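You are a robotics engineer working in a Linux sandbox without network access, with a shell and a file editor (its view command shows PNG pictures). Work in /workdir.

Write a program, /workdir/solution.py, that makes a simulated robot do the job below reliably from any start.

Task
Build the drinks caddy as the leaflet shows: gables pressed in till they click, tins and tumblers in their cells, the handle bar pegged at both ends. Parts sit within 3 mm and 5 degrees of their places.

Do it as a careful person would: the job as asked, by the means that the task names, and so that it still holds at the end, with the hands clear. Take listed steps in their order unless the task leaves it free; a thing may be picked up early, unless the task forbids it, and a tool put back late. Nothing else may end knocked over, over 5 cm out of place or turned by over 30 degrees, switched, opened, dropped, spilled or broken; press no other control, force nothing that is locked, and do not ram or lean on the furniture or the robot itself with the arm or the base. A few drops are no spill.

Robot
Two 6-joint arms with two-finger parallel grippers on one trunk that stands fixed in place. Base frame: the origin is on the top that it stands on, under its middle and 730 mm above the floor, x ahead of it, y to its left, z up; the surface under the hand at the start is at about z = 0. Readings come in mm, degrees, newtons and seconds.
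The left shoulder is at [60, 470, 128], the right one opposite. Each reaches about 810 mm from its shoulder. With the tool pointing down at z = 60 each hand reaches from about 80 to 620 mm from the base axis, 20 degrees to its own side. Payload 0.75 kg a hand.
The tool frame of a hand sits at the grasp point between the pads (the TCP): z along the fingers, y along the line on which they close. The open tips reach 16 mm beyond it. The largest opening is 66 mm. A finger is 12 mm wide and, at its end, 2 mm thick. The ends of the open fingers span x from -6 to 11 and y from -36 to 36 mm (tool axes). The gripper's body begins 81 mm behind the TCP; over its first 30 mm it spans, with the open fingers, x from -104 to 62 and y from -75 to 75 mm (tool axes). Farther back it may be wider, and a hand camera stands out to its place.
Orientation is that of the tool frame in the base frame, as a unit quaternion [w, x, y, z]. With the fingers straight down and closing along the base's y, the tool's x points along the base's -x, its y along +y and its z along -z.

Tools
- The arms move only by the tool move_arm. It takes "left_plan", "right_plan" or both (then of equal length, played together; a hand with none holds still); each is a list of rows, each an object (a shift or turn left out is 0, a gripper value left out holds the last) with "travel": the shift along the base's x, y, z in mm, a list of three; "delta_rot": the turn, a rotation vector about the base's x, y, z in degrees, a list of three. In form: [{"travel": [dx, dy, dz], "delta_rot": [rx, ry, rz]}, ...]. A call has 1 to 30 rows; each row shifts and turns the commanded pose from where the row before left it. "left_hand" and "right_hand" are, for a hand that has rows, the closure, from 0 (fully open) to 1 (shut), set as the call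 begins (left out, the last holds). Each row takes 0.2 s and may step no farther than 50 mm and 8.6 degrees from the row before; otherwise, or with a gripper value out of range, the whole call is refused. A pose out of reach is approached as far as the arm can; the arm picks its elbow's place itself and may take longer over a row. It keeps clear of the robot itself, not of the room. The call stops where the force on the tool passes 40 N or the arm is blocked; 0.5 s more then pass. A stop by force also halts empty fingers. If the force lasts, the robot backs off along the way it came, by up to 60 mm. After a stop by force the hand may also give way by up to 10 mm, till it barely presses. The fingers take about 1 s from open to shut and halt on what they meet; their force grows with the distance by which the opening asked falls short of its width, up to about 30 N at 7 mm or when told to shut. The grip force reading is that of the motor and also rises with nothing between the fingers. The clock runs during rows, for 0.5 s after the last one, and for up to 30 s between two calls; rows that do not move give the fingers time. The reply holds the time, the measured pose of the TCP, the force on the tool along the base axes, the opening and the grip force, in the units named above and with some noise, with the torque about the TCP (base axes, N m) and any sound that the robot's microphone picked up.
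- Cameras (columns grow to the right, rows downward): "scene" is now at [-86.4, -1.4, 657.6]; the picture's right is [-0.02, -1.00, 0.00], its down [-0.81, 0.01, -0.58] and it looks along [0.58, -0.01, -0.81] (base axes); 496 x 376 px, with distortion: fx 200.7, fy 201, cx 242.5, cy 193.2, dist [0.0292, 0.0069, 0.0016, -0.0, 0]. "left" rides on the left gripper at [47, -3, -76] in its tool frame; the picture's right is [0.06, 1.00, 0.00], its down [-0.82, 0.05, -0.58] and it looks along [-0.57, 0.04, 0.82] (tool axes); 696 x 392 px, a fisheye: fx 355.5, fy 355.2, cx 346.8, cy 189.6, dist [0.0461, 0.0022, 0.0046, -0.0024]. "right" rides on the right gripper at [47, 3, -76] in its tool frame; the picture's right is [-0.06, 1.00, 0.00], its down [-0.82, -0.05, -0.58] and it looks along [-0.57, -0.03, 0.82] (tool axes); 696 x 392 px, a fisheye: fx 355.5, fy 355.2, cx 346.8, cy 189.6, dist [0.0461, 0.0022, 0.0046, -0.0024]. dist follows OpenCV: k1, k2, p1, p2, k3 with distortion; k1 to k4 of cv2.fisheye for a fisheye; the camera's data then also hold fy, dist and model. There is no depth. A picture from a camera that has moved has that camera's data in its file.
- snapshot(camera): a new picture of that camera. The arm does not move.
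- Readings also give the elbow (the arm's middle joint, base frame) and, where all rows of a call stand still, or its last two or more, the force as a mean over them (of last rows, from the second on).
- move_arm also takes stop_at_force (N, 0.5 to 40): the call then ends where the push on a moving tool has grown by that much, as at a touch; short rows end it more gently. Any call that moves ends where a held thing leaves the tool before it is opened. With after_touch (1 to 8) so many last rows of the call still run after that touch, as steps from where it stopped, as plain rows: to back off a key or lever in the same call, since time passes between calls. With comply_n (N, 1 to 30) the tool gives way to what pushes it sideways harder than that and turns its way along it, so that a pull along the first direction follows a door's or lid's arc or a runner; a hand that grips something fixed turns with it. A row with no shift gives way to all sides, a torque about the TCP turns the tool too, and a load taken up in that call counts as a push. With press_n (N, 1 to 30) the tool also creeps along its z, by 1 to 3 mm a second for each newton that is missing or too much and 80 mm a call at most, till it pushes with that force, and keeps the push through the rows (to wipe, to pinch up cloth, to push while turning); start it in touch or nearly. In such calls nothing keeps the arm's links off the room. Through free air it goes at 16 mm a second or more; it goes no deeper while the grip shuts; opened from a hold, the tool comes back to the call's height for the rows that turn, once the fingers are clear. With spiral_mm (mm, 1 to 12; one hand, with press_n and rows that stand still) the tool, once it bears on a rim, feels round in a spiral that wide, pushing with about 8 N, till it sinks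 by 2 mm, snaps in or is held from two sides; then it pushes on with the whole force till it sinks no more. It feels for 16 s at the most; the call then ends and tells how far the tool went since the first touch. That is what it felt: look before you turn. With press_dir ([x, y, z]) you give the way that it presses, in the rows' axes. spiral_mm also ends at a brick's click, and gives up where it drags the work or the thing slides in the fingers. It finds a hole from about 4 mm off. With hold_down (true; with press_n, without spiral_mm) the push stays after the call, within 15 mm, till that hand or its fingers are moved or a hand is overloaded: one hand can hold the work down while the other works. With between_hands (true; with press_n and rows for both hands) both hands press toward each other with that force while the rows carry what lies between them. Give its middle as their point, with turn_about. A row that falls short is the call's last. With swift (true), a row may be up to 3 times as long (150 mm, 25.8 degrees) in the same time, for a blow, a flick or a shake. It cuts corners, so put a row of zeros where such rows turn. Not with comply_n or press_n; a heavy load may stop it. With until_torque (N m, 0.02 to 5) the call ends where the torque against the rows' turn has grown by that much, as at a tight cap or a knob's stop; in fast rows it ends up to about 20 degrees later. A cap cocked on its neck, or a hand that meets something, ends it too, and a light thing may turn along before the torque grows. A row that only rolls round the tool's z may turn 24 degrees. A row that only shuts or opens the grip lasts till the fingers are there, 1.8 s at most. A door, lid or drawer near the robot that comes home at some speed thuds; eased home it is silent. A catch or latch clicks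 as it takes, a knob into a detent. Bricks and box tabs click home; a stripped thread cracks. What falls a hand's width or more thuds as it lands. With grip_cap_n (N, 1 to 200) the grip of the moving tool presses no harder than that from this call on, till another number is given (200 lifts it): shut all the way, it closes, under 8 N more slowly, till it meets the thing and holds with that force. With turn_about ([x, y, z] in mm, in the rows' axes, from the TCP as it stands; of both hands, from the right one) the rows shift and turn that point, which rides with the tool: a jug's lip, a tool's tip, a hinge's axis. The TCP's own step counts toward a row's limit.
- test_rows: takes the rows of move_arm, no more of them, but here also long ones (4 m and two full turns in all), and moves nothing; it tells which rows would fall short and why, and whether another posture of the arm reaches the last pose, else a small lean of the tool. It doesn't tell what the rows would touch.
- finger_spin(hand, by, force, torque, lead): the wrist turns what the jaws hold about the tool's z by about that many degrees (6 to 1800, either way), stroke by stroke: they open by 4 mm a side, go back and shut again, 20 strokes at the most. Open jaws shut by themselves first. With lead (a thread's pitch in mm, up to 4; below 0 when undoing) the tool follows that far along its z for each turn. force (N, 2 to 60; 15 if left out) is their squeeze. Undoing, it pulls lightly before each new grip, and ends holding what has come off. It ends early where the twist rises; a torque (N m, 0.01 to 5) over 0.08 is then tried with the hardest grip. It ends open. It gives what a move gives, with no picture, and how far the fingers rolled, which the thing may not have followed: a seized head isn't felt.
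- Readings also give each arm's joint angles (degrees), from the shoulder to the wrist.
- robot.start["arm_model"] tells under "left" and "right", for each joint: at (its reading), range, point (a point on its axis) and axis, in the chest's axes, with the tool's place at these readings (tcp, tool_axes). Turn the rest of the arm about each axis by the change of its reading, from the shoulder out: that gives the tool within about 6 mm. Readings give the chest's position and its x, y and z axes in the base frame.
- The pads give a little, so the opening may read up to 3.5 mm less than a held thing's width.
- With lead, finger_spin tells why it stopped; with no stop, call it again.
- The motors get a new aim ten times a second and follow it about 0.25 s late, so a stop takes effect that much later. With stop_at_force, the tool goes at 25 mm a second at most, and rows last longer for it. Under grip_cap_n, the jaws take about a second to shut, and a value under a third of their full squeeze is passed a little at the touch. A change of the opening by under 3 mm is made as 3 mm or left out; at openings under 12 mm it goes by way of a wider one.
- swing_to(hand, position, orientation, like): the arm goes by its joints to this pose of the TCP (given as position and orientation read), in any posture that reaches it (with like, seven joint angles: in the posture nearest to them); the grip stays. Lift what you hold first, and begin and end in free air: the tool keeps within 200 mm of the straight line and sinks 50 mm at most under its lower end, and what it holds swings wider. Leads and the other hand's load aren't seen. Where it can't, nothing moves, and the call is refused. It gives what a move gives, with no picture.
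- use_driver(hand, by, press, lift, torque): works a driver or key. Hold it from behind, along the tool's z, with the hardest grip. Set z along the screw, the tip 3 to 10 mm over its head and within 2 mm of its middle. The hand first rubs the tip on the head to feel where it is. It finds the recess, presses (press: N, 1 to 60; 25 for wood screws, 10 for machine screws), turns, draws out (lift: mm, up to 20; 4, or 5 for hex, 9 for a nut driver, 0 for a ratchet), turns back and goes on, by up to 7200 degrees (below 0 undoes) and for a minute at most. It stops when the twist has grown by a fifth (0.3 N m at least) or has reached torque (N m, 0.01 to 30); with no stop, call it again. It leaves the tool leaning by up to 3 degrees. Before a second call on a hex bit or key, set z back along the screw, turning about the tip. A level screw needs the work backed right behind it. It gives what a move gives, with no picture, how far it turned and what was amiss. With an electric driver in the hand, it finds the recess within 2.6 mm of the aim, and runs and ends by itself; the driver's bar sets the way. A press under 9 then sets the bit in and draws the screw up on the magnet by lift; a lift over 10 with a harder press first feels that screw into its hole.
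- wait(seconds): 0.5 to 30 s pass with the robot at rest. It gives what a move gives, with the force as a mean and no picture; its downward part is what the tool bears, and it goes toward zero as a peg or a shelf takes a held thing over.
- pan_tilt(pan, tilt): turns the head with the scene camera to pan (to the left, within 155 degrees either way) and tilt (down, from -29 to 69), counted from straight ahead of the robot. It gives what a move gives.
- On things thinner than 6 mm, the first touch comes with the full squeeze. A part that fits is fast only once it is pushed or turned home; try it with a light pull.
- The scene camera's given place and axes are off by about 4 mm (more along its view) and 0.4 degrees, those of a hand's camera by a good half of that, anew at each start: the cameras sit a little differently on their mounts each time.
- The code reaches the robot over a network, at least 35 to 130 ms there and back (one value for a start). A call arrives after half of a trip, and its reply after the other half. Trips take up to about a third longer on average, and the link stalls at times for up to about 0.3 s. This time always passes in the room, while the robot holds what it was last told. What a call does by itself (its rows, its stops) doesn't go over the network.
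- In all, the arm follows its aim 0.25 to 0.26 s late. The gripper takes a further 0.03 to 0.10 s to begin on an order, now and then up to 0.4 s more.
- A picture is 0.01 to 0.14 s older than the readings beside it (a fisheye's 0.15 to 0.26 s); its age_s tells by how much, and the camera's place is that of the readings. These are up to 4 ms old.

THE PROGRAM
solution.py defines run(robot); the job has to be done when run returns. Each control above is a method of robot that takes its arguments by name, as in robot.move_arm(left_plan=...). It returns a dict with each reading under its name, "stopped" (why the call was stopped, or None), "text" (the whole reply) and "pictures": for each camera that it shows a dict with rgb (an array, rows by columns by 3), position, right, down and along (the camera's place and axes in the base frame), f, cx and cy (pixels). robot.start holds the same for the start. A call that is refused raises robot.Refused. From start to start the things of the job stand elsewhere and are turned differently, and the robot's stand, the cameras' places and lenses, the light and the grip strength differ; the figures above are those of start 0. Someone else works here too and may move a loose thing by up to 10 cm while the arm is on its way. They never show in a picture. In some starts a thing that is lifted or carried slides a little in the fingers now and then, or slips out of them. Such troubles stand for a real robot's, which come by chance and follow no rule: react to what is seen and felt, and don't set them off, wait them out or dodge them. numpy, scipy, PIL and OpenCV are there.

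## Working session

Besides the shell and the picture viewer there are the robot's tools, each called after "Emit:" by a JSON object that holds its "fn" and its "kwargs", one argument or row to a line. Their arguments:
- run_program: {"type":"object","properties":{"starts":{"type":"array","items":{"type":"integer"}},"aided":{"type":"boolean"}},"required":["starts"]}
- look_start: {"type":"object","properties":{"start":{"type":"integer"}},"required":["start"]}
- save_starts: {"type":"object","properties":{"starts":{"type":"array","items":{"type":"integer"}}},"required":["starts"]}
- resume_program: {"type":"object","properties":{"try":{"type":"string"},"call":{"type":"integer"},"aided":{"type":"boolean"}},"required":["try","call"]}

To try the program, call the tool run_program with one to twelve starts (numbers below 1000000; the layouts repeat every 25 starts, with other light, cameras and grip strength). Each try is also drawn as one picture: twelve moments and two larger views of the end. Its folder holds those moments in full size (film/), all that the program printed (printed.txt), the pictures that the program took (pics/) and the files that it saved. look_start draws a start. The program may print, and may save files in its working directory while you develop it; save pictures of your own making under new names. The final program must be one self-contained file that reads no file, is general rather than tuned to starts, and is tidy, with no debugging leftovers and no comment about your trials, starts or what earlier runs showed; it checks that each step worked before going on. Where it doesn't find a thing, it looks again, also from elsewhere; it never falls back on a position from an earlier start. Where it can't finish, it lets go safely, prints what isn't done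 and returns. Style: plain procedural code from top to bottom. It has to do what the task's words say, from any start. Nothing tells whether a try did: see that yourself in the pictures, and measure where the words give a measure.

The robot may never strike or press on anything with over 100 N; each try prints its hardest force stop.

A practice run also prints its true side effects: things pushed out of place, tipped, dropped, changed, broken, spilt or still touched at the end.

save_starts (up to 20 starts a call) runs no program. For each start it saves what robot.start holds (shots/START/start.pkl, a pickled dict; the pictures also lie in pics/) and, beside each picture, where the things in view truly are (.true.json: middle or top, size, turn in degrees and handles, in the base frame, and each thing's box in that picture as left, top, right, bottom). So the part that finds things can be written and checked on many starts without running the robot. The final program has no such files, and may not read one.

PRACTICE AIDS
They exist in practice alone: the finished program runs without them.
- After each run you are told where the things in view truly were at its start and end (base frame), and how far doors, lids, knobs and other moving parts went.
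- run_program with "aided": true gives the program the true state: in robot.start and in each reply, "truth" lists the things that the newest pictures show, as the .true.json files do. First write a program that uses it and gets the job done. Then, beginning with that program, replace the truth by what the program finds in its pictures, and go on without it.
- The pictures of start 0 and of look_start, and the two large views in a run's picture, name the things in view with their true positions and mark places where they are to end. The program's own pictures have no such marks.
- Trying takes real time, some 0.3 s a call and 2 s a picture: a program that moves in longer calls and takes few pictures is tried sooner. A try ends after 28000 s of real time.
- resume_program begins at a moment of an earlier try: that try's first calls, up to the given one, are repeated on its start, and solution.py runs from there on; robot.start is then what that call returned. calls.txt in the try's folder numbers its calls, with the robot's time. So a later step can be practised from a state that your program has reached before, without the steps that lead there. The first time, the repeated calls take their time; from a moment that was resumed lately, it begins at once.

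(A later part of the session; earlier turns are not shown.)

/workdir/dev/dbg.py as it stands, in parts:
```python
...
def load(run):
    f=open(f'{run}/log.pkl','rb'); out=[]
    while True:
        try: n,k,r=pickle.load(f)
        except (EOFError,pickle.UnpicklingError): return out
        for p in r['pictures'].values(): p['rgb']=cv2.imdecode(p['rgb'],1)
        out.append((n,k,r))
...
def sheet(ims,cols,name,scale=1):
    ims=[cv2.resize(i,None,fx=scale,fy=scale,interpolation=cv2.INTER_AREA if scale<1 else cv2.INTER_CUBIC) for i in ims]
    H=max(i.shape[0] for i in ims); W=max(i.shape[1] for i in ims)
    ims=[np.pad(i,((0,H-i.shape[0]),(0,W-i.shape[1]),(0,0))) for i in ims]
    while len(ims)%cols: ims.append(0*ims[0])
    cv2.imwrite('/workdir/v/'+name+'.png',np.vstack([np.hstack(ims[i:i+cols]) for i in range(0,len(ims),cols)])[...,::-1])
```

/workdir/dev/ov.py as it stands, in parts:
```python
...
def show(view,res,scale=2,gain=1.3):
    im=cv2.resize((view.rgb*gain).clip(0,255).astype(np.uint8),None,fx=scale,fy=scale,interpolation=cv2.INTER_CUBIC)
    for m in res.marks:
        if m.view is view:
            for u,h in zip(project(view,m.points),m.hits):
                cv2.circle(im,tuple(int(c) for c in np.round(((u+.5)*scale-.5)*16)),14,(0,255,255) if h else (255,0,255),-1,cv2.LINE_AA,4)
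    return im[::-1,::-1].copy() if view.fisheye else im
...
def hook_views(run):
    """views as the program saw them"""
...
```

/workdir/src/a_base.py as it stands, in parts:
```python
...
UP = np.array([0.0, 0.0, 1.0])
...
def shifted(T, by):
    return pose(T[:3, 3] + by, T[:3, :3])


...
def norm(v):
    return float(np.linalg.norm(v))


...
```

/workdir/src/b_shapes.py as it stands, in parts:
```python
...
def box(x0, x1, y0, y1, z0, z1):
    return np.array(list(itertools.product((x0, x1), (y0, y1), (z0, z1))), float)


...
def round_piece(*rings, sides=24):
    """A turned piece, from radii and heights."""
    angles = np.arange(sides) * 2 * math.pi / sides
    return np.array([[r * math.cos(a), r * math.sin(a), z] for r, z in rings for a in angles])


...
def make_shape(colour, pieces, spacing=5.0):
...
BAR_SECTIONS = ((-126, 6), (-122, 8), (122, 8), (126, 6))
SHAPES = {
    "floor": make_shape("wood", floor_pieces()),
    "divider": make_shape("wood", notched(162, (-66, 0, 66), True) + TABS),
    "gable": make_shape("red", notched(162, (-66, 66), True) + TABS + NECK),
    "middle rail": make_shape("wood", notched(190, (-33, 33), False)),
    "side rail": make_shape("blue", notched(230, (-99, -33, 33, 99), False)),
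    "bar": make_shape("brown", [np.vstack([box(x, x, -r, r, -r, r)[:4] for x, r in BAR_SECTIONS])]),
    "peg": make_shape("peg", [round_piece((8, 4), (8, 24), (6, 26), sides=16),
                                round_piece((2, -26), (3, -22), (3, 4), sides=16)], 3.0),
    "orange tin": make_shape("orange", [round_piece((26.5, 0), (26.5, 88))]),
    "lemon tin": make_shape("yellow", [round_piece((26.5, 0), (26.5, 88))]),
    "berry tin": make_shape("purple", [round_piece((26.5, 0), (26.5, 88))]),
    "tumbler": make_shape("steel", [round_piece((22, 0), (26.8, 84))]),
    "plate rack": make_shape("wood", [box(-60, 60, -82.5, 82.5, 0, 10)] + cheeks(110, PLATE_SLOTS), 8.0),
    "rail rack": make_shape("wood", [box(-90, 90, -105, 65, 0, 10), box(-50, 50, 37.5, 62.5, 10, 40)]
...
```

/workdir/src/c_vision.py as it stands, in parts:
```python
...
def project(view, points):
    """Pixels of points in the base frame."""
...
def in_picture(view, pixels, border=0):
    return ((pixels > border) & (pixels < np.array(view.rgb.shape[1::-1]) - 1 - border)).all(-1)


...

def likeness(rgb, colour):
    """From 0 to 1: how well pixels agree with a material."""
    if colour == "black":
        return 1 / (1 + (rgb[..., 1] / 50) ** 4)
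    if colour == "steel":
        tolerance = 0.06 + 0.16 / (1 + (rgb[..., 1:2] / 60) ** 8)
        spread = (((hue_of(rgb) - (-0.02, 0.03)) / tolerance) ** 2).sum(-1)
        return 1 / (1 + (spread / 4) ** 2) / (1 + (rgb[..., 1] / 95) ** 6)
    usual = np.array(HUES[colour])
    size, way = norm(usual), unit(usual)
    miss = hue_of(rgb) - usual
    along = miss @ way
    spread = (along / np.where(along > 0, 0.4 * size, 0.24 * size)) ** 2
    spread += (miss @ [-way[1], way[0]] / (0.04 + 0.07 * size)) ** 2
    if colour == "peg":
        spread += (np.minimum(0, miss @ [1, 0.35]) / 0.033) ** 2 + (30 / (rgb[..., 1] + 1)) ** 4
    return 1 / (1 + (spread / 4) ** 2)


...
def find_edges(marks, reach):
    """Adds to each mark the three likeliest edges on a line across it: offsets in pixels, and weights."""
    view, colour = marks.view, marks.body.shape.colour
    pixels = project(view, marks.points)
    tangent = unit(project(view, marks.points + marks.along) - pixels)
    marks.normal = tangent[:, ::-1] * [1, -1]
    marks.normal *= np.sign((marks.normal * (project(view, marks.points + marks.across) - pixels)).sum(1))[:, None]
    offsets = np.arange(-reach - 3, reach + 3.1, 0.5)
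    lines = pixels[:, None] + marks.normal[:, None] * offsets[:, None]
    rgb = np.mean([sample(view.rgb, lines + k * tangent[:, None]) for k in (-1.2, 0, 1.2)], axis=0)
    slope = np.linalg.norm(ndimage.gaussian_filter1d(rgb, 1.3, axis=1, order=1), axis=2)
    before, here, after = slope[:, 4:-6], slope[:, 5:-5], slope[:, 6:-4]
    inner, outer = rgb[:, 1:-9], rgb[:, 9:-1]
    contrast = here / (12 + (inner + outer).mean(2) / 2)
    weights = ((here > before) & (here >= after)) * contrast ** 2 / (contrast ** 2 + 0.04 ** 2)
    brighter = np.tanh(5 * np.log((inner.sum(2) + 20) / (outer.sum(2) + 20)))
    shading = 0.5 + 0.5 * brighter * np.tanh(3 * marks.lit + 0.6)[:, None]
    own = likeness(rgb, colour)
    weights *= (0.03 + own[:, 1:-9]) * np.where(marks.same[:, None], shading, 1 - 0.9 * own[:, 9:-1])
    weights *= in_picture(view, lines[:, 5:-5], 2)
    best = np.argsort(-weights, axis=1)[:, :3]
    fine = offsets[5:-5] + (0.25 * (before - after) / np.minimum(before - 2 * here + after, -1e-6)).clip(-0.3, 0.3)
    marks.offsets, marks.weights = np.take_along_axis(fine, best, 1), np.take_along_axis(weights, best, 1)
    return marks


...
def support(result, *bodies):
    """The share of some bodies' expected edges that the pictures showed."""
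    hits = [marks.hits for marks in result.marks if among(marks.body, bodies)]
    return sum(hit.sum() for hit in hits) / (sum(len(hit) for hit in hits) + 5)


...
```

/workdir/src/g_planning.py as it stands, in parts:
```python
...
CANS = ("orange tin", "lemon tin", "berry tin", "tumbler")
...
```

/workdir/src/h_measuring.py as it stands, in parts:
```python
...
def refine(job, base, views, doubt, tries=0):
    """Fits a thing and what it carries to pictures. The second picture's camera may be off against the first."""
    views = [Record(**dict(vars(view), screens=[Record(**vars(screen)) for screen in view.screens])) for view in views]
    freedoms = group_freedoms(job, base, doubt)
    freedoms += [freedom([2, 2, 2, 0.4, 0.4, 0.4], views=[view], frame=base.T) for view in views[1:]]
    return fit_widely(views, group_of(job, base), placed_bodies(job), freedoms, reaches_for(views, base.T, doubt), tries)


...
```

```bash
cd /workdir && ./lg 027 "==== orange" 130 | cut -c1-150
```

```text
[0 0] ==== orange tin
[4 565] fit 1 confirm or:58 err 0.8 firm 0.38
[6 567] fit 2 confirm or:67 err 1.0 firm 0.49
[6 567] grasp orange tin left 53 [497.8 291.5 0.5] lean 0 tool [0.21 -0.17 -0.96]
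[11 575] got [-0.5 -0.9 -1.2 -0.1 0 0 ] 51.5
[16 589] fit 3 measure_hold fl:0 di:87 di:82 ga:78 ga:71 mi:91 si:80 si:73 or:26 err 1.0 firm 0.06
[16 589] held moved [0.4 -0.1 -2 -0.1 -1.2 0.1] floor [-1.1 -0.6 -0 0 0 0 ]
[17 589] fit 4 measure_hold fl:0 di:87 di:82 ga:80 ga:71 mi:91 si:82 si:73 or:27 err 1.0 firm 0.08
[17 589] held moved [0.4 0 -5.7 -0.2 0.7 0.1] floor [-0 0.1 0.2 0 0 0 ]
[17 589] TROUBLE orange tin the orange tin has slid in the fingers ['set_in', 'arrive']
[17 589] checkpoint 294
[17 589] ==== orange tin
[20 596] fit 5 measure_hold fl:0 di:89 di:79 ga:76 ga:69 mi:90 si:78 si:71 or:30 err 1.2 firm 0.05
[20 596] held moved [1.3 0.3 0.8 -0.2 1.3 -0.1] floor [0.4 0 -0.4 -0.1 0.1 -0.1]
[21 596] fit 6 measure_hold fl:0 di:89 di:79 ga:77 ga:69 mi:90 si:78 si:69 or:32 err 1.2 firm 0.09
[21 596] held moved [0.4 0.1 -0.1 -0.1 0.4 -0.1] floor [0 -0.3 -0.3 -0.2 0.1 -0.1]
[22 602] at 91 [-0.2 -0.3 91.8 0.2 -0 0 ] [-2.8 11.3 -5.5]
[23 605] at 58 [0.4 -0.1 59.2 0.1 -0.3 -0 ] [0.1 -2.3 2.7]
[25 605] fit 7 measure_hold fl:11 di:85 di:83 ga:84 ga:81 mi:84 si:78 si:67 or:41 err 1.4 firm 0.09
[25 605] held moved [-0.2 -0 0.3 -0.1 0.1 -0 ] floor [0 0.1 -0 -0 -0.1 0.1]
[26 609] at 54.5 [0.9 0.5 54 0 -0.1 -0 ] [-0.7 0.3 1.8]
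[27 610] at 52 [0.6 0.3 53.2 -0 -0 -0 ] [0.4 -1.1 1.9]
[28 612] at 44 [-0.3 0.4 43.3 0 0.1 0 ] [0.6 -2.9 2.3]
[29 614] at 7 [-1.1 -0.4 7.4 -0.1 0 0.1] [0.4 -2.2 1.7]
[31 614] fit 8 measure_hold fl:36 di:79 di:83 ga:85 ga:80 mi:83 si:73 si:68 or:42 err 1.3 firm 0.06
[31 614] held moved [-1.7 -0 4.3 -0.1 -2.7 0.1] floor [0.3 -0.2 -0 0.1 -0.1 0.1]
[32 619] at 3 [0.3 -0.7 1.5 -0 0.4 -0.3] [3.4 -13 -1.7]
[33 620] at -1.5 [0.9 -0.3 0.4 0.1 -0.3 -0.1] [1.8 -12.1 0.6]
[35 620] fit 9 measure_hold fl:30 di:80 di:82 ga:84 ga:79 mi:83 si:73 si:72 or:43 err 1.2 firm 0.05
[35 620] held moved [0.2 -0.2 -0 0.3 0.2 0.1] floor [-0.3 -0.1 0.2 0 -0 0.1]
[38 627] fit 10 confirm fl:18 di:75 di:69 ga:85 ga:0 mi:73 si:60 si:58 or:61 err 0.8 firm 0.64
[38 627] fit 11 confirm fl:18 di:75 di:65 ga:84 ga:0 mi:73 si:60 si:58 or:61 err 0.8 firm 0.60
[38 627] TROUBLE orange tin the floor is gone from its place ['confirm']
[38 627] checkpoint 315
[38 627] ==== lemon tin
[51 654] fit 12 confirm le:77 err 1.2 firm 0.75
[53 656] fit 13 confirm le:74 err 0.9 firm 0.54
[53 656] grasp lemon tin left 53 [404.9 160.6 1.6] lean 0 tool [0 0.01 -1 ]
[58 664] got [-0.1 0.4 -0.6 -0.1 -0 0 ] 51.2
[63 678] fit 14 measure_hold fl:55 di:81 di:83 ga:74 ga:78 mi:82 si:85 si:52 or:76 le:61 err 2.3 firm 0.30
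[63 678] held moved [0.2 -0.1 -1.2 -0.1 -0.4 -0.1] floor [2 0.5 -1.5 -0 -0 0.7]
[64 682] at 91 [0.6 1 90.4 0.1 -0.1 0.2] [3.5 -8.2 1.5]
[65 684] at 58 [0.2 1.6 57.1 0.1 -0.1 0.1] [-0.1 -2.4 2.7]
[67 684] fit 15 measure_hold fl:58 di:74 di:80 ga:77 ga:75 mi:82 si:88 si:52 or:70 le:58 err 1.7 firm 0.30
[67 684] held moved [-0.2 0.3 0.3 -0.3 -0.2 -0.1] floor [-0.1 0.2 -0 0 -0 -0 ]
[68 688] at 54.5 [-0.2 0.2 53.9 0.2 0.1 0 ] [1.3 -3.6 2.5]
[69 689] at 52 [0.2 -0.2 52.6 0.1 -0 0 ] [0.7 -0.5 2.5]
[70 690] at 44 [-0.2 -0.2 44.6 0.1 0 0 ] [0.7 -1.8 3.6]
[71 693] at 7 [0.2 0.1 8 0.1 0 -0 ] [1.5 -1.5 2.6]
[73 693] fit 16 measure_hold fl:56 di:79 di:70 ga:75 ga:77 mi:78 si:90 si:61 or:66 le:73 err 1.6 firm 0.37
[73 693] held moved [0.7 -0.3 -0.5 0.3 0.6 0 ] floor [0 0.1 0.4 -0 -0.1 -0 ]
[74 695] at 3 [-0 -0.5 2.7 -0.3 -0.2 -0.1] [0.6 -2 2.9]
[75 696] at -1.5 [0.2 -0.8 0.2 -0.3 -0.1 -0.1] [0.4 -1.4 8.8]
[77 696] fit 17 measure_hold fl:52 di:77 di:69 ga:77 ga:80 mi:80 si:90 si:66 or:66 le:75 err 1.9 firm 0.43
[77 696] held moved [-0 -0.1 0 -0 0.1 0 ] floor [-0.1 -0.5 0.4 -0.1 -0.1 0 ]
[80 703] fit 18 confirm fl:53 di:57 di:68 ga:0 ga:69 mi:72 si:70 si:68 or:0 le:79 err 1.0 firm 0.66
[80 703] after [('lem', ([0.5, -0.5, 0 ]))] [210 21 59]
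[80 703] checkpoint 357
[80 703] ==== berry tin
[83 715] fit 19 confirm be:51 err 1.9 firm 0.31
[85 717] fit 20 confirm be:68 err 0.5 firm 0.60
[85 717] grasp berry tin left 53 [453.2 409.5 0.1] lean 0 tool [0 0 -1]
[90 725] got [-0.1 0.1 -0.1 0.1 0 -0 ] 51.0
[95 736] fit 21 measure_hold fl:34 di:80 di:83 ga:68 ga:86 mi:83 si:80 si:52 or:39 le:68 be:32 err 0.8 firm 0.09
[95 736] held moved [1.9 -0.1 -2 -0.1 0.4 -0.1] floor [-0.4 0.1 -0.3 0 0 0 ]
[96 736] fit 22 measure_hold fl:30 di:82 di:80 ga:73 ga:84 mi:83 si:79 si:53 or:54 le:68 be:35 err 1.6 firm 0.10
[96 736] held moved [-0 -0 -0 -0.1 0.1 -0.1] floor [-0 -0.2 -0.2 -0 -0 0 ]
[97 743] at 91 [-1.7 0.3 89.8 -0.2 -0.1 -0.2] [0.4 -1.2 3.2]
[98 745] at 58 [-0.6 0.4 57.2 -0.1 0.1 0.3] [1.6 -1.7 2.9]
[100 745] fit 23 measure_hold fl:46 di:77 di:80 ga:70 ga:83 mi:81 si:80 si:65 or:47 le:71 be:32 err 1.7 firm 0.02
[100 745] held moved [-0.2 -0.1 -0.5 -0.2 -2.1 0 ] floor [0.4 -0.2 0.1 0 0.1 -0 ]
[101 750] at 54.5 [0.2 0.9 54.2 -0 0.3 0.1] [0 -1.7 2.9]
[102 751] at 52 [-0.2 0.8 51.2 -0 -0.1 0.1] [2.1 -6.4 1.2]
[103 753] at 44 [-0.7 -0.6 42.2 0 0.1 -0 ] [1.7 -3.3 2.3]
[104 755] at 7 [-0.3 -1 6 0 0.1 0 ] [1.2 -1 2.8]
[106 755] fit 24 measure_hold fl:53 di:79 di:83 ga:75 ga:81 mi:78 si:81 si:60 or:57 le:68 be:47 err 1.3 firm 0.16
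[106 755] held moved [0.2 -0.1 -0.2 -0.3 0.8 -0.1] floor [-0.2 -0 0.2 0 -0 -0 ]
[107 760] at 3 [0.2 0 3.5 0.1 0.1 0.2] [-2.2 7.4 -2.1]
[108 761] at -1.5 [0.8 0.4 0.6 0.1 0 0.1] [0.4 -1.1 11.1]
[110 761] fit 25 measure_hold fl:42 di:84 di:81 ga:74 ga:76 mi:72 si:83 si:63 or:53 le:69 be:46 err 1.4 firm 0.12
[110 761] held moved [-0.1 0 0.1 -0.3 0.1 -0 ] floor [0.2 0 -0.1 0.1 -0 -0 ]
[111 766] at 5 [-0.6 -0.5 3.6 -0.2 -0.1 -0.2] [-4.5 7.4 -3.2]
[112 767] at 7 [-0.6 -1.6 5.8 -0.3 -0 -0.1] [0.6 0.6 -7 ]
[114 767] fit 26 measure_hold fl:30 di:84 di:80 ga:75 ga:74 mi:75 si:83 si:58 or:46 le:65 be:48 err 1.4 firm 0.16
[114 767] held moved [0.3 -0.1 -0.1 0 0.6 -0.1] floor [-0.4 0.2 0.4 -0 0.1 0 ]
[115 771] at 3 [1 2.7 4.6 0.4 -0.2 -0.1] [0.7 -0.8 1.9]
[116 773] at -1.5 [0.8 1.5 -0 0.1 -0.1 -0.1] [1 -4 10.6]
[118 773] fit 27 measure_hold fl:46 di:86 di:80 ga:77 ga:73 mi:78 si:81 si:48 or:40 le:66 be:41 err 1.1 firm 0.17
[118 773] held moved [-0.1 0 0 -0.1 -0.2 -0 ] floor [0.1 -0.3 0 0 0 -0 ]
[121 780] fit 28 confirm fl:28 di:58 di:67 ga:50 ga:62 mi:83 si:60 si:72 or:65 le:50 be:63 err 1.3 firm 0.54
[121 780] fit 29 confirm fl:28 di:61 di:66 ga:50 ga:62 mi:83 si:60 si:72 or:64 le:50 be:63 err 1.3 firm 0.50
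[121 780] TROUBLE berry tin the floor is gone from its place ['confirm']
[121 780] checkpoint 398
[121 780] ==== tumbler
[134 809] fit 30 confirm tu:45 err 0.4 firm 0.19
[136 812] fit 31 confirm tu:65 err 1.5 firm 0.48
[136 812] grasp tumbler right 53 [435.9 -209.5 0.3] lean 0 tool [0 -0 -1]
[141 819] got [-0.4 -0.1 0.1 0 -0.1 -0 ] 50.4
[146 832] fit 32 measure_hold fl:70 di:73 di:79 ga:64 ga:74 mi:81 si:86 si:38 or:63 le:76 be:45 tu:39 err 1.1 firm 0.30
[146 832] held moved [0.4 0.2 -2.4 0.1 -0.7 -0 ] floor [1.9 0.1 -0.3 0 0.1 0.5]
[147 836] at 91 [-0.6 -0.2 86.6 -0.1 -0 0.3] [-4.4 -9.1 -3.1]
[148 838] at 58 [-0.4 0.3 58.7 -0.1 -0.1 -0 ] [5.9 17.4 2.6]
[150 838] fit 33 measure_hold fl:64 di:68 di:73 ga:57 ga:72 mi:84 si:83 si:34 or:65 le:80 be:35 tu:52 err 1.6 firm 0.21
[150 838] held moved [-0 -0 0 0 0 -0] floor [0.1 0.3 -0.1 0.1 -0.1 -0 ]
[151 843] at 54.5 [0 1.2 55.5 0.2 0 -0 ] [6.8 16 1.2]
[152 845] at 52 [0 0.5 52.3 0.3 0.1 -0.1] [6.5 15.5 1.3]
[153 846] at 44 [-0.5 -0.4 45.6 0.1 0.3 -0.1] [0.4 2.3 3.5]
[154 849] at 7 [-0.3 1.9 8.4 0.2 0.3 -0.1] [1.2 1.7 3.2]
[156 849] fit 34 measure_hold fl:70 di:63 di:73 ga:62 ga:76 mi:82 si:80 si:38 or:66 le:71 be:10 tu:48 err 1.2 firm 0.16
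[156 849] held moved [0 0 -0 0.1 -0.4 -0 ] floor [0.2 -0.3 0.3 -0 -0 -0 ]
[157 854] at 3 [-1.1 -0.5 2.8 0 0.2 -0 ] [1.4 1.9 3.2]
[158 855] at -1.5 [-0.2 -0 -0.4 0 0 -0.1] [1.2 5.5 8.5]
[160 855] fit 35 measure_hold fl:65 di:68 di:74 ga:59 ga:72 mi:79 si:80 si:40 or:70 le:65 be:30 tu:45 err 1.2 firm 0.13
[160 855] held moved [0.5 0.4 -0.1 -0.1 0.6 -0 ] floor [-0.3 -0.1 0.1 -0 -0 -0 ]
[163 862] fit 36 confirm fl:0 di:63 di:70 ga:78 ga:64 mi:86 si:68 si:0 or:71 le:50 be:0 tu:64 err 1.3 firm 0.70
[163 862] fit 37 confirm fl:0 di:63 di:68 ga:78 ga:64 mi:84 si:68 si:0 or:68 le:50 be:0 tu:64 err 1.3 firm 0.67
[163 862] TROUBLE tumbler the floor is gone from its place ['confirm']
[163 862] checkpoint 440
[163 862] ==== tumbler
[176 892] fit 38 confirm tu:28 err 0.9 firm 0.13
[176 892] fit 39 confirm tu:28 err 0.1 firm 0.07
[176 892] TROUBLE tumbler the tumbler is gone from its place ['take', 'confirm']
[176 892] checkpoint 453
[176 892] ==== tumbler
[179 901] fit 40 confirm tu:39 err 0.5 firm 0.21
[181 904] fit 41 confirm tu:62 err 1.4 firm 0.47
[181 904] grasp tumbler right 53 [407.5 -72.5 -1 ] lean 0 tool [0 -0 -1]
[186 912] got [-0.2 0.3 -2.6 -0 -0 0 ] 51.0
[191 922] fit 42 measure_hold fl:40 di:71 di:64 ga:70 ga:72 mi:62 si:87 si:83 or:76 le:80 be:68 tu:51 tu:40 err 1.3 firm 0.20
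[191 922] held moved [1.4 -0.2 -2.9 0.3 -1.3 -0 ] floor [1.1 -0.1 -0.5 -0 -0.1 0.6]
```

```bash
cd /workdir && cat dev/fs.py && python dev/fs.py 027 3 8 38 s0.5 && ls runs/027_start40 | head -30
```

```text
import sys,glob,cv2,numpy as np
sys.path.insert(0,'/workdir/dev'); from dbg import sheet
run=glob.glob('/workdir/runs/'+sys.argv[1]+'*')[0]; ims=[]
sc=0.5
for n in sys.argv[2:]:
    if n.startswith('s'): sc=float(n[1:]); continue
    for f in sorted(glob.glob(run+'/fits/%03d_*'%int(n.split('.')[0]))):
        if '.' in n and f.split('/')[-1].split('_')[1]!=n.split('.')[1]: continue
        im=cv2.imread(f)[...,::-1].copy(); cv2.putText(im,f.split('/')[-1][:-4],(10,40),0,1.2,(255,255,0),2); ims.append(im)
sheet(ims,2 if sc>0.4 and len(ims)>1 else min(3,len(ims)),'fs',sc)
calls.txt
cp_294.pkl
cp_315.pkl
cp_357.pkl
cp_398.pkl
cp_440.pkl
cp_453.pkl
cp_485.pkl
film
film.png
fits
log.pkl
log.txt
pics
printed.txt
solution.py
```

View /workdir/v/fs.png

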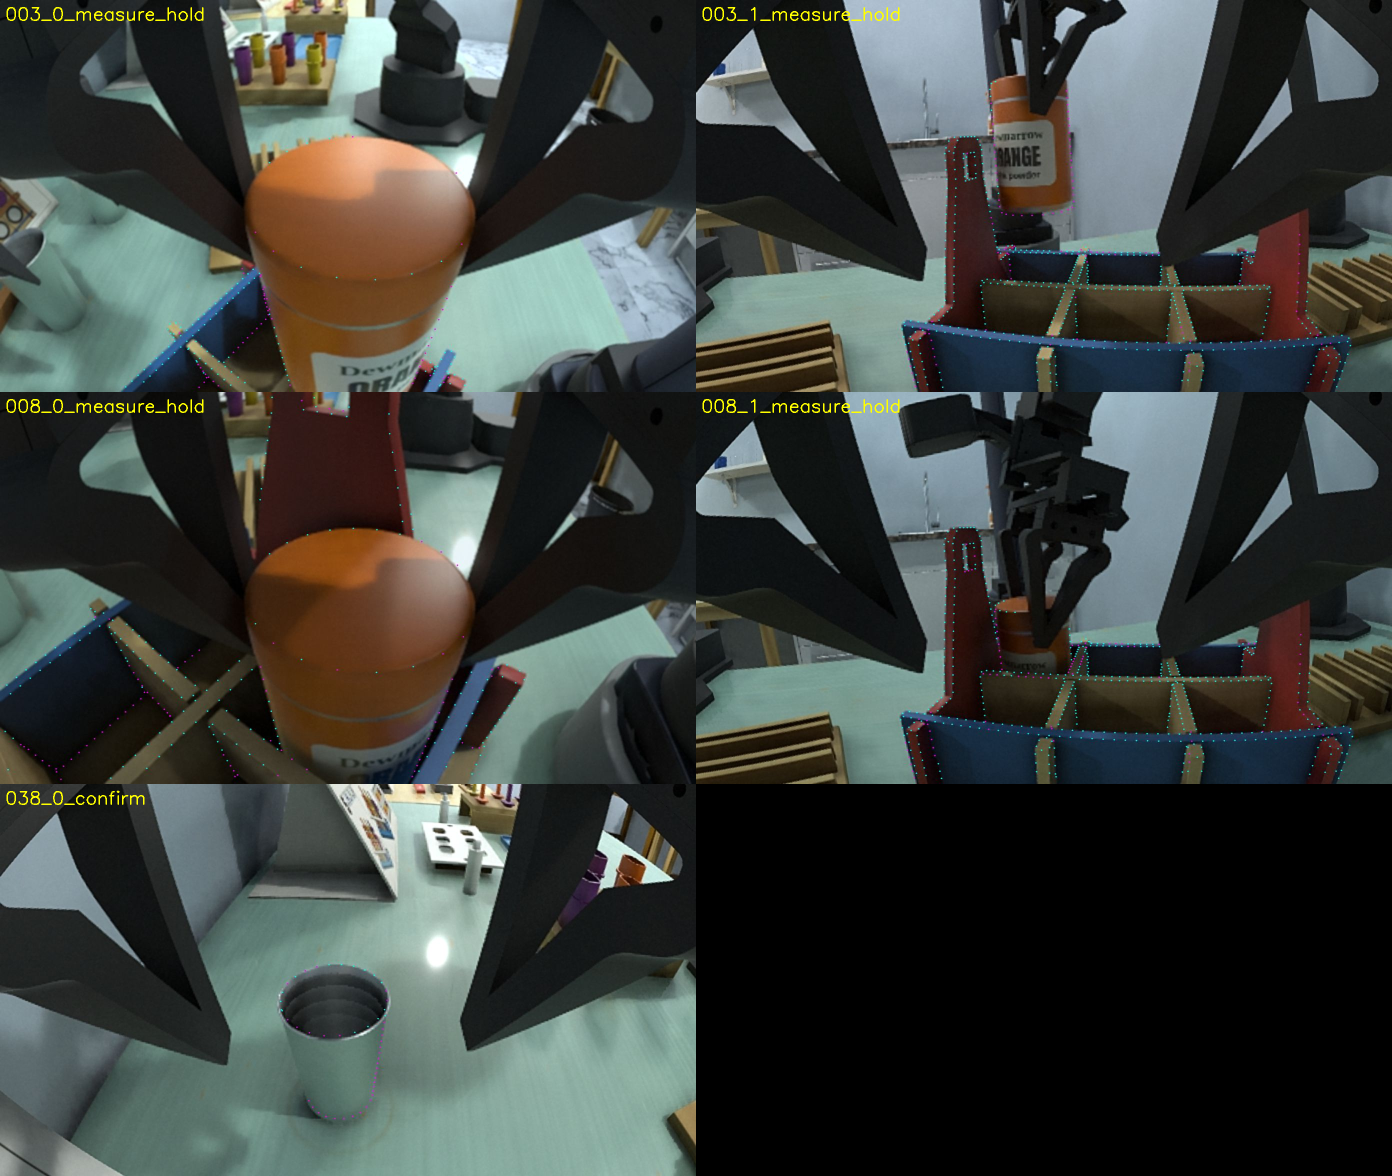

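```bash
cd /workdir && cat dev/ov.py | head -105; python - <<'E'
import cv2,glob,numpy as np
f=lambda n:cv2.imread(glob.glob('/workdir/runs/027_start40/fits/%s*'%n)[0])
a=f('003_1')[100:500,540:820]; b=f('038_0')[320:720,520:800]; c=f('032_1'); d=f('032_0')
top=np.hstack([cv2.resize(a,None,fx=1.75,fy=1.75),cv2.resize(b,None,fx=1.75,fy=1.75)])
cv2.imwrite('/workdir/v/z.png',top)
E
```

```text
import sys; sys.path.insert(0,'/workdir/dev')
from dbg import *
exec(source())
def draw(view,bodies,scale=2,col=(0,255,255)):
    im=cv2.resize(view.rgb.clip(0,255).astype(np.uint8),None,fx=scale,fy=scale,interpolation=cv2.INTER_CUBIC)
    eye=view.T[:3,3]
    for b in bodies:
        s=b.shape; p=apply(b.T,s.marks); r=unit(p-eye); f1=((s.one@b.T[:3,:3].T)*r).sum(1)<0; f2=((s.two@b.T[:3,:3].T)*r).sum(1)<0
        ok=np.where((s.one*s.two).sum(1)>.9,f1!=f2,f1|f2)
        d=cast(bodies,eye,r)[0]; ok&=d>np.linalg.norm(p-eye,axis=1)-1
        for u in project(view,p[ok]):
            if abs(u).max()<3000: cv2.circle(im,tuple(int(c) for c in np.round(((u+.5)*scale-.5)*16)),14,col,-1,cv2.LINE_AA,4)
    return im[::-1,::-1].copy() if view.fisheye else im
import json
KIND={'caddy floor':'floor','handle bar':'bar','handle peg':'peg','orange powder tin':'orange tin','lemon powder tin':'lemon tin','berry powder tin':'berry tin','steel tumbler':'tumbler'}
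def from_truth(things,racks=True):
    out=[]; seen=set()
    for t in things:
        k=KIND.get(t['name'],t['name']); c=np.array(t['centre'],float)
        if k not in SHAPES or (k,tuple(c)) in seen: continue
        seen.add((k,tuple(c)))
        R=rz(t['yaw']+(90 if k in('divider','gable') else 0)); s=SHAPES[k]
        b=new_body(k,pose(c-R@((s.low+s.high)/2),R)); b.tilt=t['tilt']; out.append(b)
    if racks:
        m=[b for b in out if b.kind=='middle rail']; sr=[b for b in out if b.kind=='side rail']
        if m and sr:
            T=m[0].T.copy(); T[2,3]=0
            if apply(inverse(T),sr[0].T[:3,3])[1]>0: T=T@pose(R=rz(180))
            out.append(new_body('rail rack',T))
        d=sorted([b for b in out if b.kind=='divider'],key=lambda b:b.T[1,3])
        if len(d)==2:
            T=d[0].T.copy(); T[2,3]=0
            if T[1,1]<0: T=T@pose(R=rz(180))
            out.append(new_body('plate rack',T@pose([0,67.5,0])))
    return out
def shot(s):
    S=pickle.load(open(f'/workdir/shots/{s}/start.pkl','rb')); th=[]
    for c in ['scene','left','right']: th+=json.load(open(f'/workdir/shots/{s}/pics/000_{c}.true.json'))['things']
    return S,from_truth(th)
SHOTS=list(range(30))+list(range(50,55))+list(range(75,80))
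def show(view,res,scale=2,gain=1.3):
    im=cv2.resize((view.rgb*gain).clip(0,255).astype(np.uint8),None,fx=scale,fy=scale,interpolation=cv2.INTER_CUBIC)
    for m in res.marks:
        if m.view is view:
            for u,h in zip(project(view,m.points),m.hits):
                cv2.circle(im,tuple(int(c) for c in np.round(((u+.5)*scale-.5)*16)),14,(0,255,255) if h else (255,0,255),-1,cv2.LINE_AA,4)
    return im[::-1,::-1].copy() if view.fisheye else im
CAL={'left':([0.73,-0.07,-0.14,-1.58,0.9,0.03],[-0.39,-1.07,0.51,-0.34,0.1,0.08]),'right':([-0.69,-0.21,0.12,1.51,-0.07,-2.66],[-1.1,0.49,-0.14,-0.3,0.04,0.04])}
def log_views(run,cal=CAL):
    L=load(run); out=[]; tag=''
    for n,k,r in L:
        if n=='note': tag=k.get('tag','')
        if 'left_position' in r: last=r
        if n=='snapshot':
            h=k['camera']; P=r['pictures'][h]; Ts={g:forward(g,read_joints(g,last)+cal[g][0]) for g in HANDS}; scr=[]
            for g in HANDS: scr+=gripper_bodies(Ts[g],last[g+'_grip_width'])[:2 if g==h else 3]
            T=given_pose(P) if h=='scene' else Ts[h]@inverse(forward(h,read_joints(h,last)))@given_pose(P)@twist(np.array(cal[h][1]))
            v=new_view(h,P,T,scr); v.tag=tag; v.tools=Ts; out.append(v)
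    return out
def hook_views(run):
    """views as the program saw them"""
    L=load(run); out=[]
    for i,(n,k,r) in enumerate(L):
        if n=='note' and 'screens' in k:
            h,P=list(L[i-1][2]['pictures'].items())[0]; scr=[]
            for g in HANDS: scr+=arm_bodies(Record(hand=g,q=k['qs'][g],offsets=0,base=k.get('bases',{}).get(g,np.eye(4)),opening=k['op'][g]))[:2 if g==h else 9]
            v=new_view(h,P,k['T'],scr); v.raw=P; v.rgb=v.rgb*(k['gain'] if np.ndim(k['gain']) else 1); v.k=k; v.who=k['who']; v.call=sum(1 for x in L[1:i] if x[0]!='note'); out.append(v)
    return out
def top_view(v,z=0,res=3,xr=(-250,850),yr=(-800,900)):
    x,y=np.meshgrid(np.arange(xr[1],xr[0],-res),np.arange(yr[1],yr[0],-res),indexing='ij'); u=project(v,np.stack([x,y,0*x+z],-1))
    im=(sample(v.rgb,u)*in_picture(v,u)[...,None]).clip(0,255).astype(np.uint8)
    for a in range(-200,xr[1],100): im[int((xr[1]-a)/res),::3]=255
    for a in range(yr[0]//100*100+100,yr[1],100): im[::3 if a else 1,int((yr[1]-a)/res)]=255
    return im
def truth_job(s):
    S,B=shot(s); job=new_job(Record(start=S)); B=list(B)
    for b in job.bodies:
        if b.base is None:
            m=[x for x in B if x.kind==b.kind]
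            if m: b.T=m[0].T; B=[x for x in B if x is not m[0]]
    for b in job.bodies:
        if b.base is not None: b.T=b.base.T@b.seat
    scr=[b for a in job.arms.values() for b in arm_bodies(a)]
    v=new_view('scene',S['pictures']['scene'],given_pose(S['pictures']['scene']),scr+[new_body('post',np.eye(4),POST)]); g=table_gains(v,placed_bodies(job)); v.rgb*=1 if g is None else g
    map_room(job,[v]); job.walls=np.array([750,max(590,job.walls[1]),900]); job.view=v; job.margin=15
    return job
def cp(f):
    j=pickle.load(open('/workdir/runs/'+f+'.pkl','rb'))
    for b in j.bodies: b.shape=SHAPES[b.kind]
    return j
_cp=cp
def cp(f):
    import glob
    j=_cp(glob.glob('/workdir/runs/'+f.replace('/','*/')+'.pkl')[0][14:-4])
    for a in j.arms.values():
        if a.holds: a.hold=HANDLING[a.holds.kind].sets[a.hold]
    return j
def why(job,arm,q,points=None):
    points=hand_points(arm.opening,arm.holds,arm.grip) if points is None else points
    r=[(round(clearance(NOWHERE,arm,[q],points,[b]),1),b.kind) for b in obstacles(job,arm)]+[(round(clearance(job,arm,[q],points,[]),1),'room')]
    return sorted(r)[:3]
```

View /workdir/v/z.png

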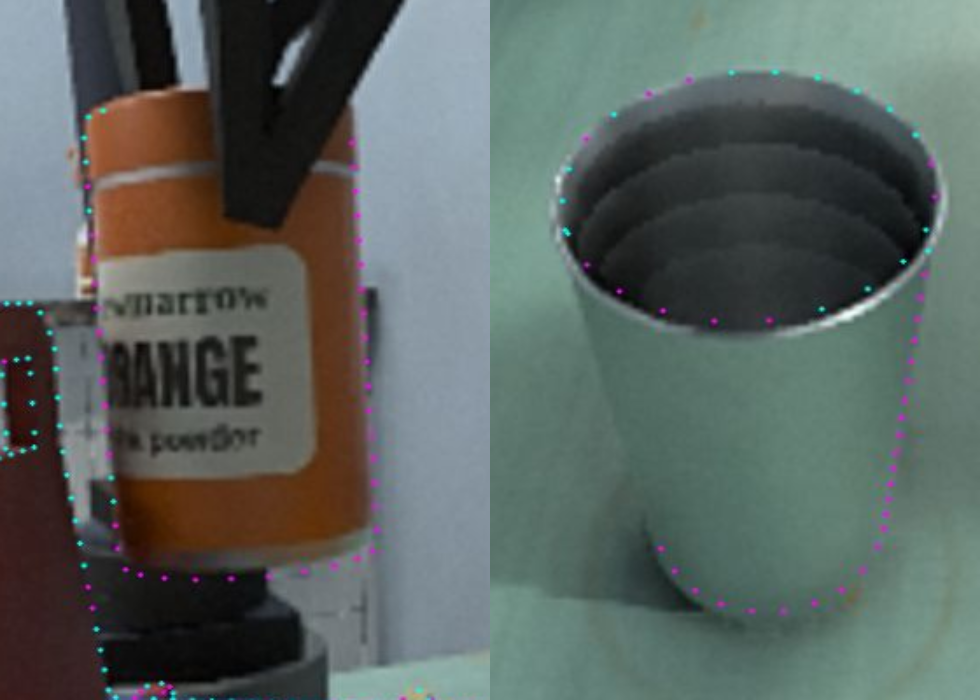

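```bash
cd /workdir && cp -r src bak/src_ctx6 && python - <<'E'
import json
for t in json.load(open('/workdir/shots/0/pics/000_scene.true.json'))['things']:
    if 'tumb' in t['name'] or 'tin' in t['name']: print(t)
E
cat dev/dbg.py dev/ed.py; python - <<'E'
import cv2,glob,numpy as np
f=lambda n:cv2.imread(glob.glob('/workdir/runs/027_start40/fits/%s*'%n)[0])
ims=[f('032_0'),f('032_1'),f('035_0'),f('036_0')]
ims=[cv2.resize(i[:,300:1100],None,fx=.75,fy=.75,interpolation=cv2.INTER_AREA) for i in ims]
cv2.imwrite('/workdir/v/z.png',np.vstack([np.hstack(ims[:2]),np.hstack(ims[2:])]))
E
```

```text
{'name': 'orange powder tin', 'centre': [554.0, 280.0, 44.0], 'size': [53.0, 53.0, 88.0], 'yaw': -34.0, 'tilt': 0, 'foot_top_z': [0.0, 88.0], 'box': [162, 144, 179, 168]}
{'name': 'steel tumbler', 'centre': [448.0, -196.0, 42.0], 'size': [54.0, 53.0, 84.0], 'yaw': -24.0, 'tilt': 0, 'foot_top_z': [0.0, 84.0], 'box': [278, 161, 294, 184]}
{'name': 'lemon powder tin', 'centre': [416.0, 171.0, 44.0], 'size': [53.0, 53.0, 88.0], 'yaw': -154.0, 'tilt': 0, 'foot_top_z': [0.0, 88.0], 'box': [183, 168, 201, 192]}
{'name': 'steel tumbler', 'centre': [453.0, -287.0, 42.0], 'size': [54.0, 53.0, 84.0], 'yaw': 87.0, 'tilt': 0, 'foot_top_z': [0.0, 84.0], 'box': [299, 160, 317, 182]}
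{'name': 'berry powder tin', 'centre': [312.0, 287.0, 44.0], 'size': [53.0, 53.0, 88.0], 'yaw': -35.0, 'tilt': 0, 'foot_top_z': [0.0, 88.0], 'box': [145, 191, 168, 216]}
{'name': 'steel tumbler', 'centre': [358.0, -410.0, 42.0], 'size': [54.0, 53.0, 84.0], 'yaw': 135.0, 'tilt': 0, 'foot_top_z': [0.0, 84.0], 'box': [335, 178, 358, 201]}
import pickle,time,sys,os
import numpy as np, cv2
np.set_printoptions(suppress=True,linewidth=200,precision=2)
class Log:
    def __init__(s,robot):
        s.r=robot; s.f=open('log.pkl','wb'); s.start=robot.start; s.Refused=robot.Refused; s.n=0
        s.put('start',{},robot.start)
    def put(s,n,k,r):
        r=dict(r); r['pictures']={c:dict(p,rgb=cv2.imencode('.png',p['rgb'],[cv2.IMWRITE_PNG_COMPRESSION,1])[1]) for c,p in r.get('pictures',{}).items()}
        pickle.dump((n,k,r),s.f); s.f.flush()
    def note(s,**k): s.put('note',k,{})
    def __getattr__(s,n):
        def f(**k):
            r=getattr(s.r,n)(**k); s.put(n,k,r); s.n+=1
            return r
        return f
def load(run):
    f=open(f'{run}/log.pkl','rb'); out=[]
    while True:
        try: n,k,r=pickle.load(f)
        except (EOFError,pickle.UnpicklingError): return out
        for p in r['pictures'].values(): p['rgb']=cv2.imdecode(p['rgb'],1)
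        out.append((n,k,r))
def source(parts=None):
    d='/workdir/src/'
    return ''.join(open(d+f).read() for f in sorted(os.listdir(d)) if f.endswith('.py') and (parts is None or f[0] in parts))
def sheet(ims,cols,name,scale=1):
    ims=[cv2.resize(i,None,fx=scale,fy=scale,interpolation=cv2.INTER_AREA if scale<1 else cv2.INTER_CUBIC) for i in ims]
    H=max(i.shape[0] for i in ims); W=max(i.shape[1] for i in ims)
    ims=[np.pad(i,((0,H-i.shape[0]),(0,W-i.shape[1]),(0,0))) for i in ims]
    while len(ims)%cols: ims.append(0*ims[0])
    cv2.imwrite('/workdir/v/'+name+'.png',np.vstack([np.hstack(ims[i:i+cols]) for i in range(0,len(ims),cols)])[...,::-1])
def sub(f,a,b,n=1):
    f=[x for x in __import__('os').listdir('/workdir/src') if x.startswith(f)][0]
    s=open('/workdir/src/'+f).read(); assert s.count(a)>=1,(f,a); open('/workdir/src/'+f,'w').write(s.replace(a,b) if n==0 else s.replace(a,b,n))
def cut(f,a,b,new):
    """replace from marker a up to (not including) marker b"""
    f=[x for x in __import__('os').listdir('/workdir/src') if x.startswith(f)][0]
    s=open('/workdir/src/'+f).read(); i=s.index(a); j=len(s) if b is None else s.index(b,i+1); open('/workdir/src/'+f,'w').write(s[:i]+new+s[j:])
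```

View /workdir/v/z.png

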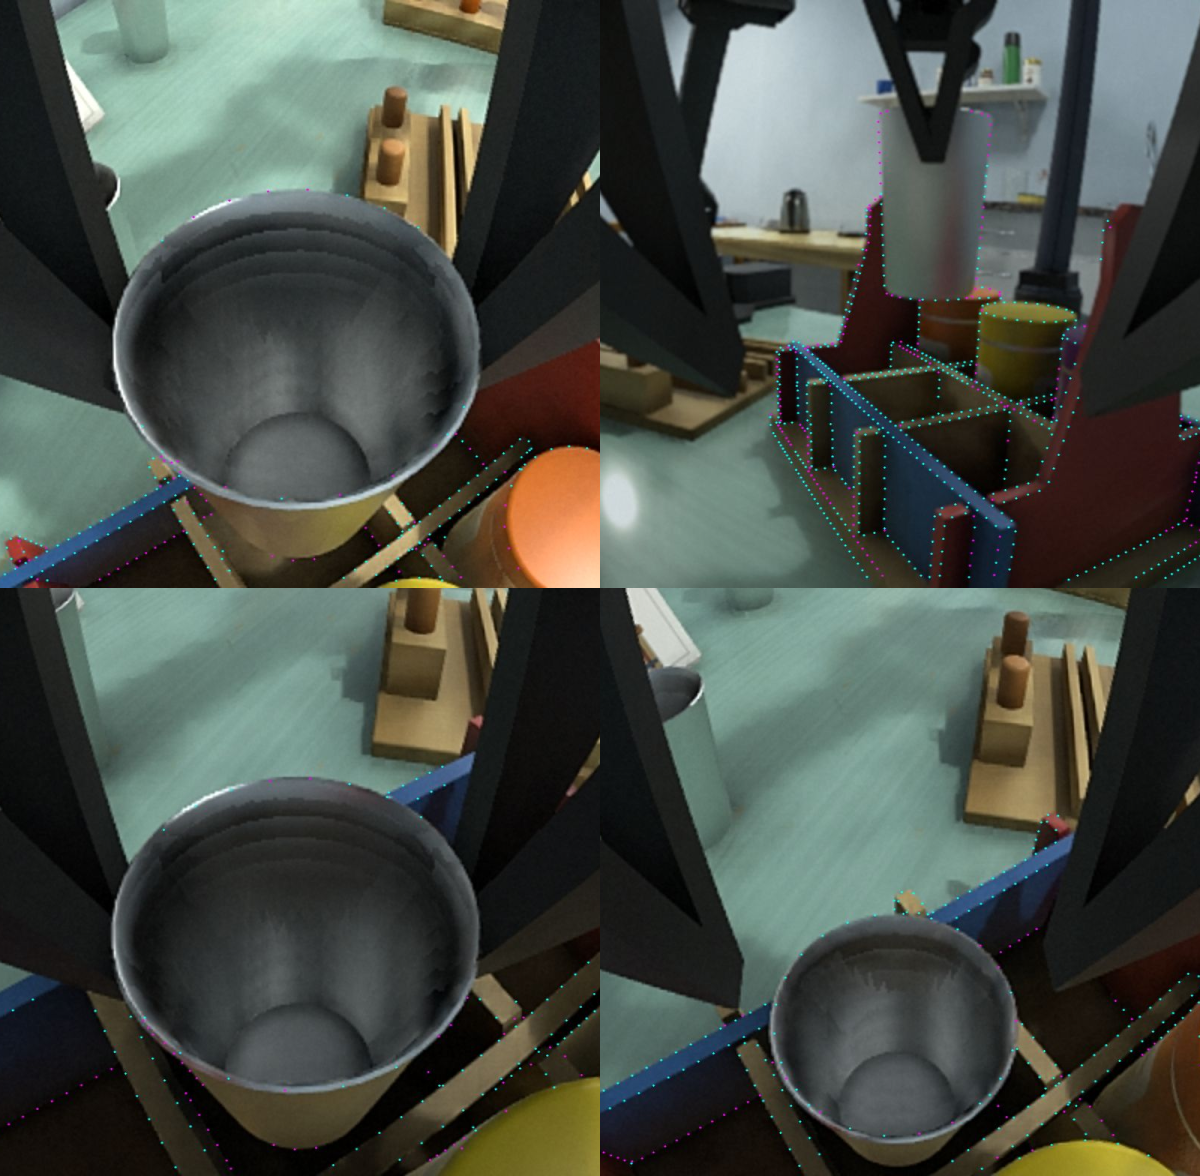

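```bash
cd /workdir && export OMP_NUM_THREADS=1 OPENBLAS_NUM_THREADS=1 && python - <<'E'
import sys; sys.path.insert(0,'dev'); from ed import *
sub('b','''    "peg": make_shape("peg", [round_piece((8, 4), (8, 24), (6, 26), sides=16),
                                round_piece((2, -26), (3, -22), (3, 4), sides=16)], 3.0),
    "orange tin": make_shape("orange", [round_piece((26.5, 0), (26.5, 88))]),
    "lemon tin": make_shape("yellow", [round_piece((26.5, 0), (26.5, 88))]),
    "berry tin": make_shape("purple", [round_piece((26.5, 0), (26.5, 88))]),
    "tumbler": make_shape("steel", [round_piece((22, 0), (26.8, 84))]),
''','''    "peg": make_shape("peg", [round_piece((8, 4), (8, 24), (6, 26), sides=16),
                              round_piece((2, -26), (3, -22), (3, 4), sides=16)], 3.0),
    "orange tin": make_shape("orange", TIN),
    "lemon tin": make_shape("yellow", TIN),
    "berry tin": make_shape("purple", TIN),
    "tumbler": make_shape("steel", [round_piece((22, 0), (26.6, 83.4))]),
''')
sub('b','SHAPES = {\n','TIN = [round_piece((26.5, 4), (26.5, 88)), box(-1, 1, -1, 1, 0, 4)]  # a stub stands for the unpainted foot\nSHAPES = {\n')
sub('c','''    weights *= (0.03 + own[:, 1:-9]) * np.where(marks.same[:, None], shading, 1 - 0.9 * own[:, 9:-1])
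''','''    inside = own[:, 1:-9]
    if colour in GLOSSY:
        inside = np.maximum(GLOSSY[colour], 0.7 * ndimage.maximum_filter1d(inside, 7, origin=3) + 0.3 * inside)
    weights *= (0.03 + inside) * np.where(marks.same[:, None], shading, 1 - 0.9 * own[:, 9:-1] * (colour != "steel"))
''')
sub('c','''

def likeness(''','''GLOSSY = {"steel": 0.8, "orange": 0, "yellow": 0, "purple": 0}  # their rims mirror; so much counts with any colour


def likeness(''')
E
cat > dev/t2.py <<'E'
import sys; sys.path.insert(0,'/workdir/dev')
from ov import *
V=hook_views('/workdir/runs/027_start40'); ims=[]
rng=np.random.default_rng(0)
for i,v in enumerate(V):
    if v.camera=='scene': continue
    B=[Record(kind=k,shape=SHAPES[k],T=T,base=None,done=False) for k,T in v.k['bodies'] if T is not None]
    job=Record(bodies=B)
    cans=[b for b in B if b.kind in CANS and in_picture(v,project(v,b.T[:3,3]+60*UP),60) and norm(b.T[:3,3]-v.T[:3,3])<330]
    if not cans: continue
    b=min(cans,key=lambda b:norm(project(v,b.T[:3,3]+80*UP)-v.centre))
    if b.T[2,3]>3: continue
    T0=b.T; out=[]
    for d in (0,1,2,3):
        b.T=shifted(T0,np.r_[rng.normal(size=2)*6*(d>0),0]); r=refine(job,b,[v],8,10); out.append((b.T[:3,3]-T0[:3,3],support(r,b)))
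        if d==0 and b.kind=='tumbler':
            vv=r.marks[0].view; im=show(vv,r,3,1.1); u=(np.array(v.rgb.shape[1::-1])-1-project(v,b.T[:3,3]+50*UP))*3; x,y=np.clip(u.astype(int)-200,0,[696*3-400,392*3-400]); ims.append(im[y:y+400,x:x+400])
    print(i,v.call,v.who,b.kind,out[0][0].round(1),'spread %.1f'%max(norm(o[0]-out[0][0]) for o in out),[round(o[1],2) for o in out])
sheet(ims[:8],4,'z',0.8)
E
python dev/t2.py | sed 's/np.float64//g'
```

```text
0 4 look_from orange tin [-8.3 -2.8  1. ] spread 0.2 [(0.78), (0.78), (0.78), (0.73)]
1 6 take orange tin [-2.4  1.9  1.9] spread 0.7 [(0.74), (0.74), (0.68), (0.74)]
18 51 look_from lemon tin [-6.1 -0.3  1.1] spread 0.0 [(0.78), (0.78), (0.78), (0.78)]
19 53 take lemon tin [-0.5 -0.6  1.1] spread 0.0 [(0.73), (0.73), (0.73), (0.73)]
29 83 look_from berry tin [-12.9  -8.3  -1.9] spread 1.4 [(0.52), (0.52), (0.52), (0.51)]
30 85 take berry tin [0.5 1.1 0.1] spread 1.7 [(0.69), (0.69), (0.69), (0.66)]
48 134 look_from tumbler [0.2 6.  3.5] spread 12.2 [(0.63), (0.58), (0.66), (0.64)]
49 136 take tumbler [-0.   2.  -4.4] spread 7.6 [(0.62), (0.69), (0.69), (0.47)]
62 176 look_from tumbler [1.8 5.4 1.4] spread 9.3 [(0.55), (0.55), (0.54), (0.55)]
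63 179 look_from tumbler [-3.   3.8  0.7] spread 0.2 [(0.67), (0.67), (0.67), (0.67)]
64 181 take tumbler [ 2.8 -0.4 -3.4] spread 6.3 [(0.66), (0.69), (0.41), (0.66)]
```

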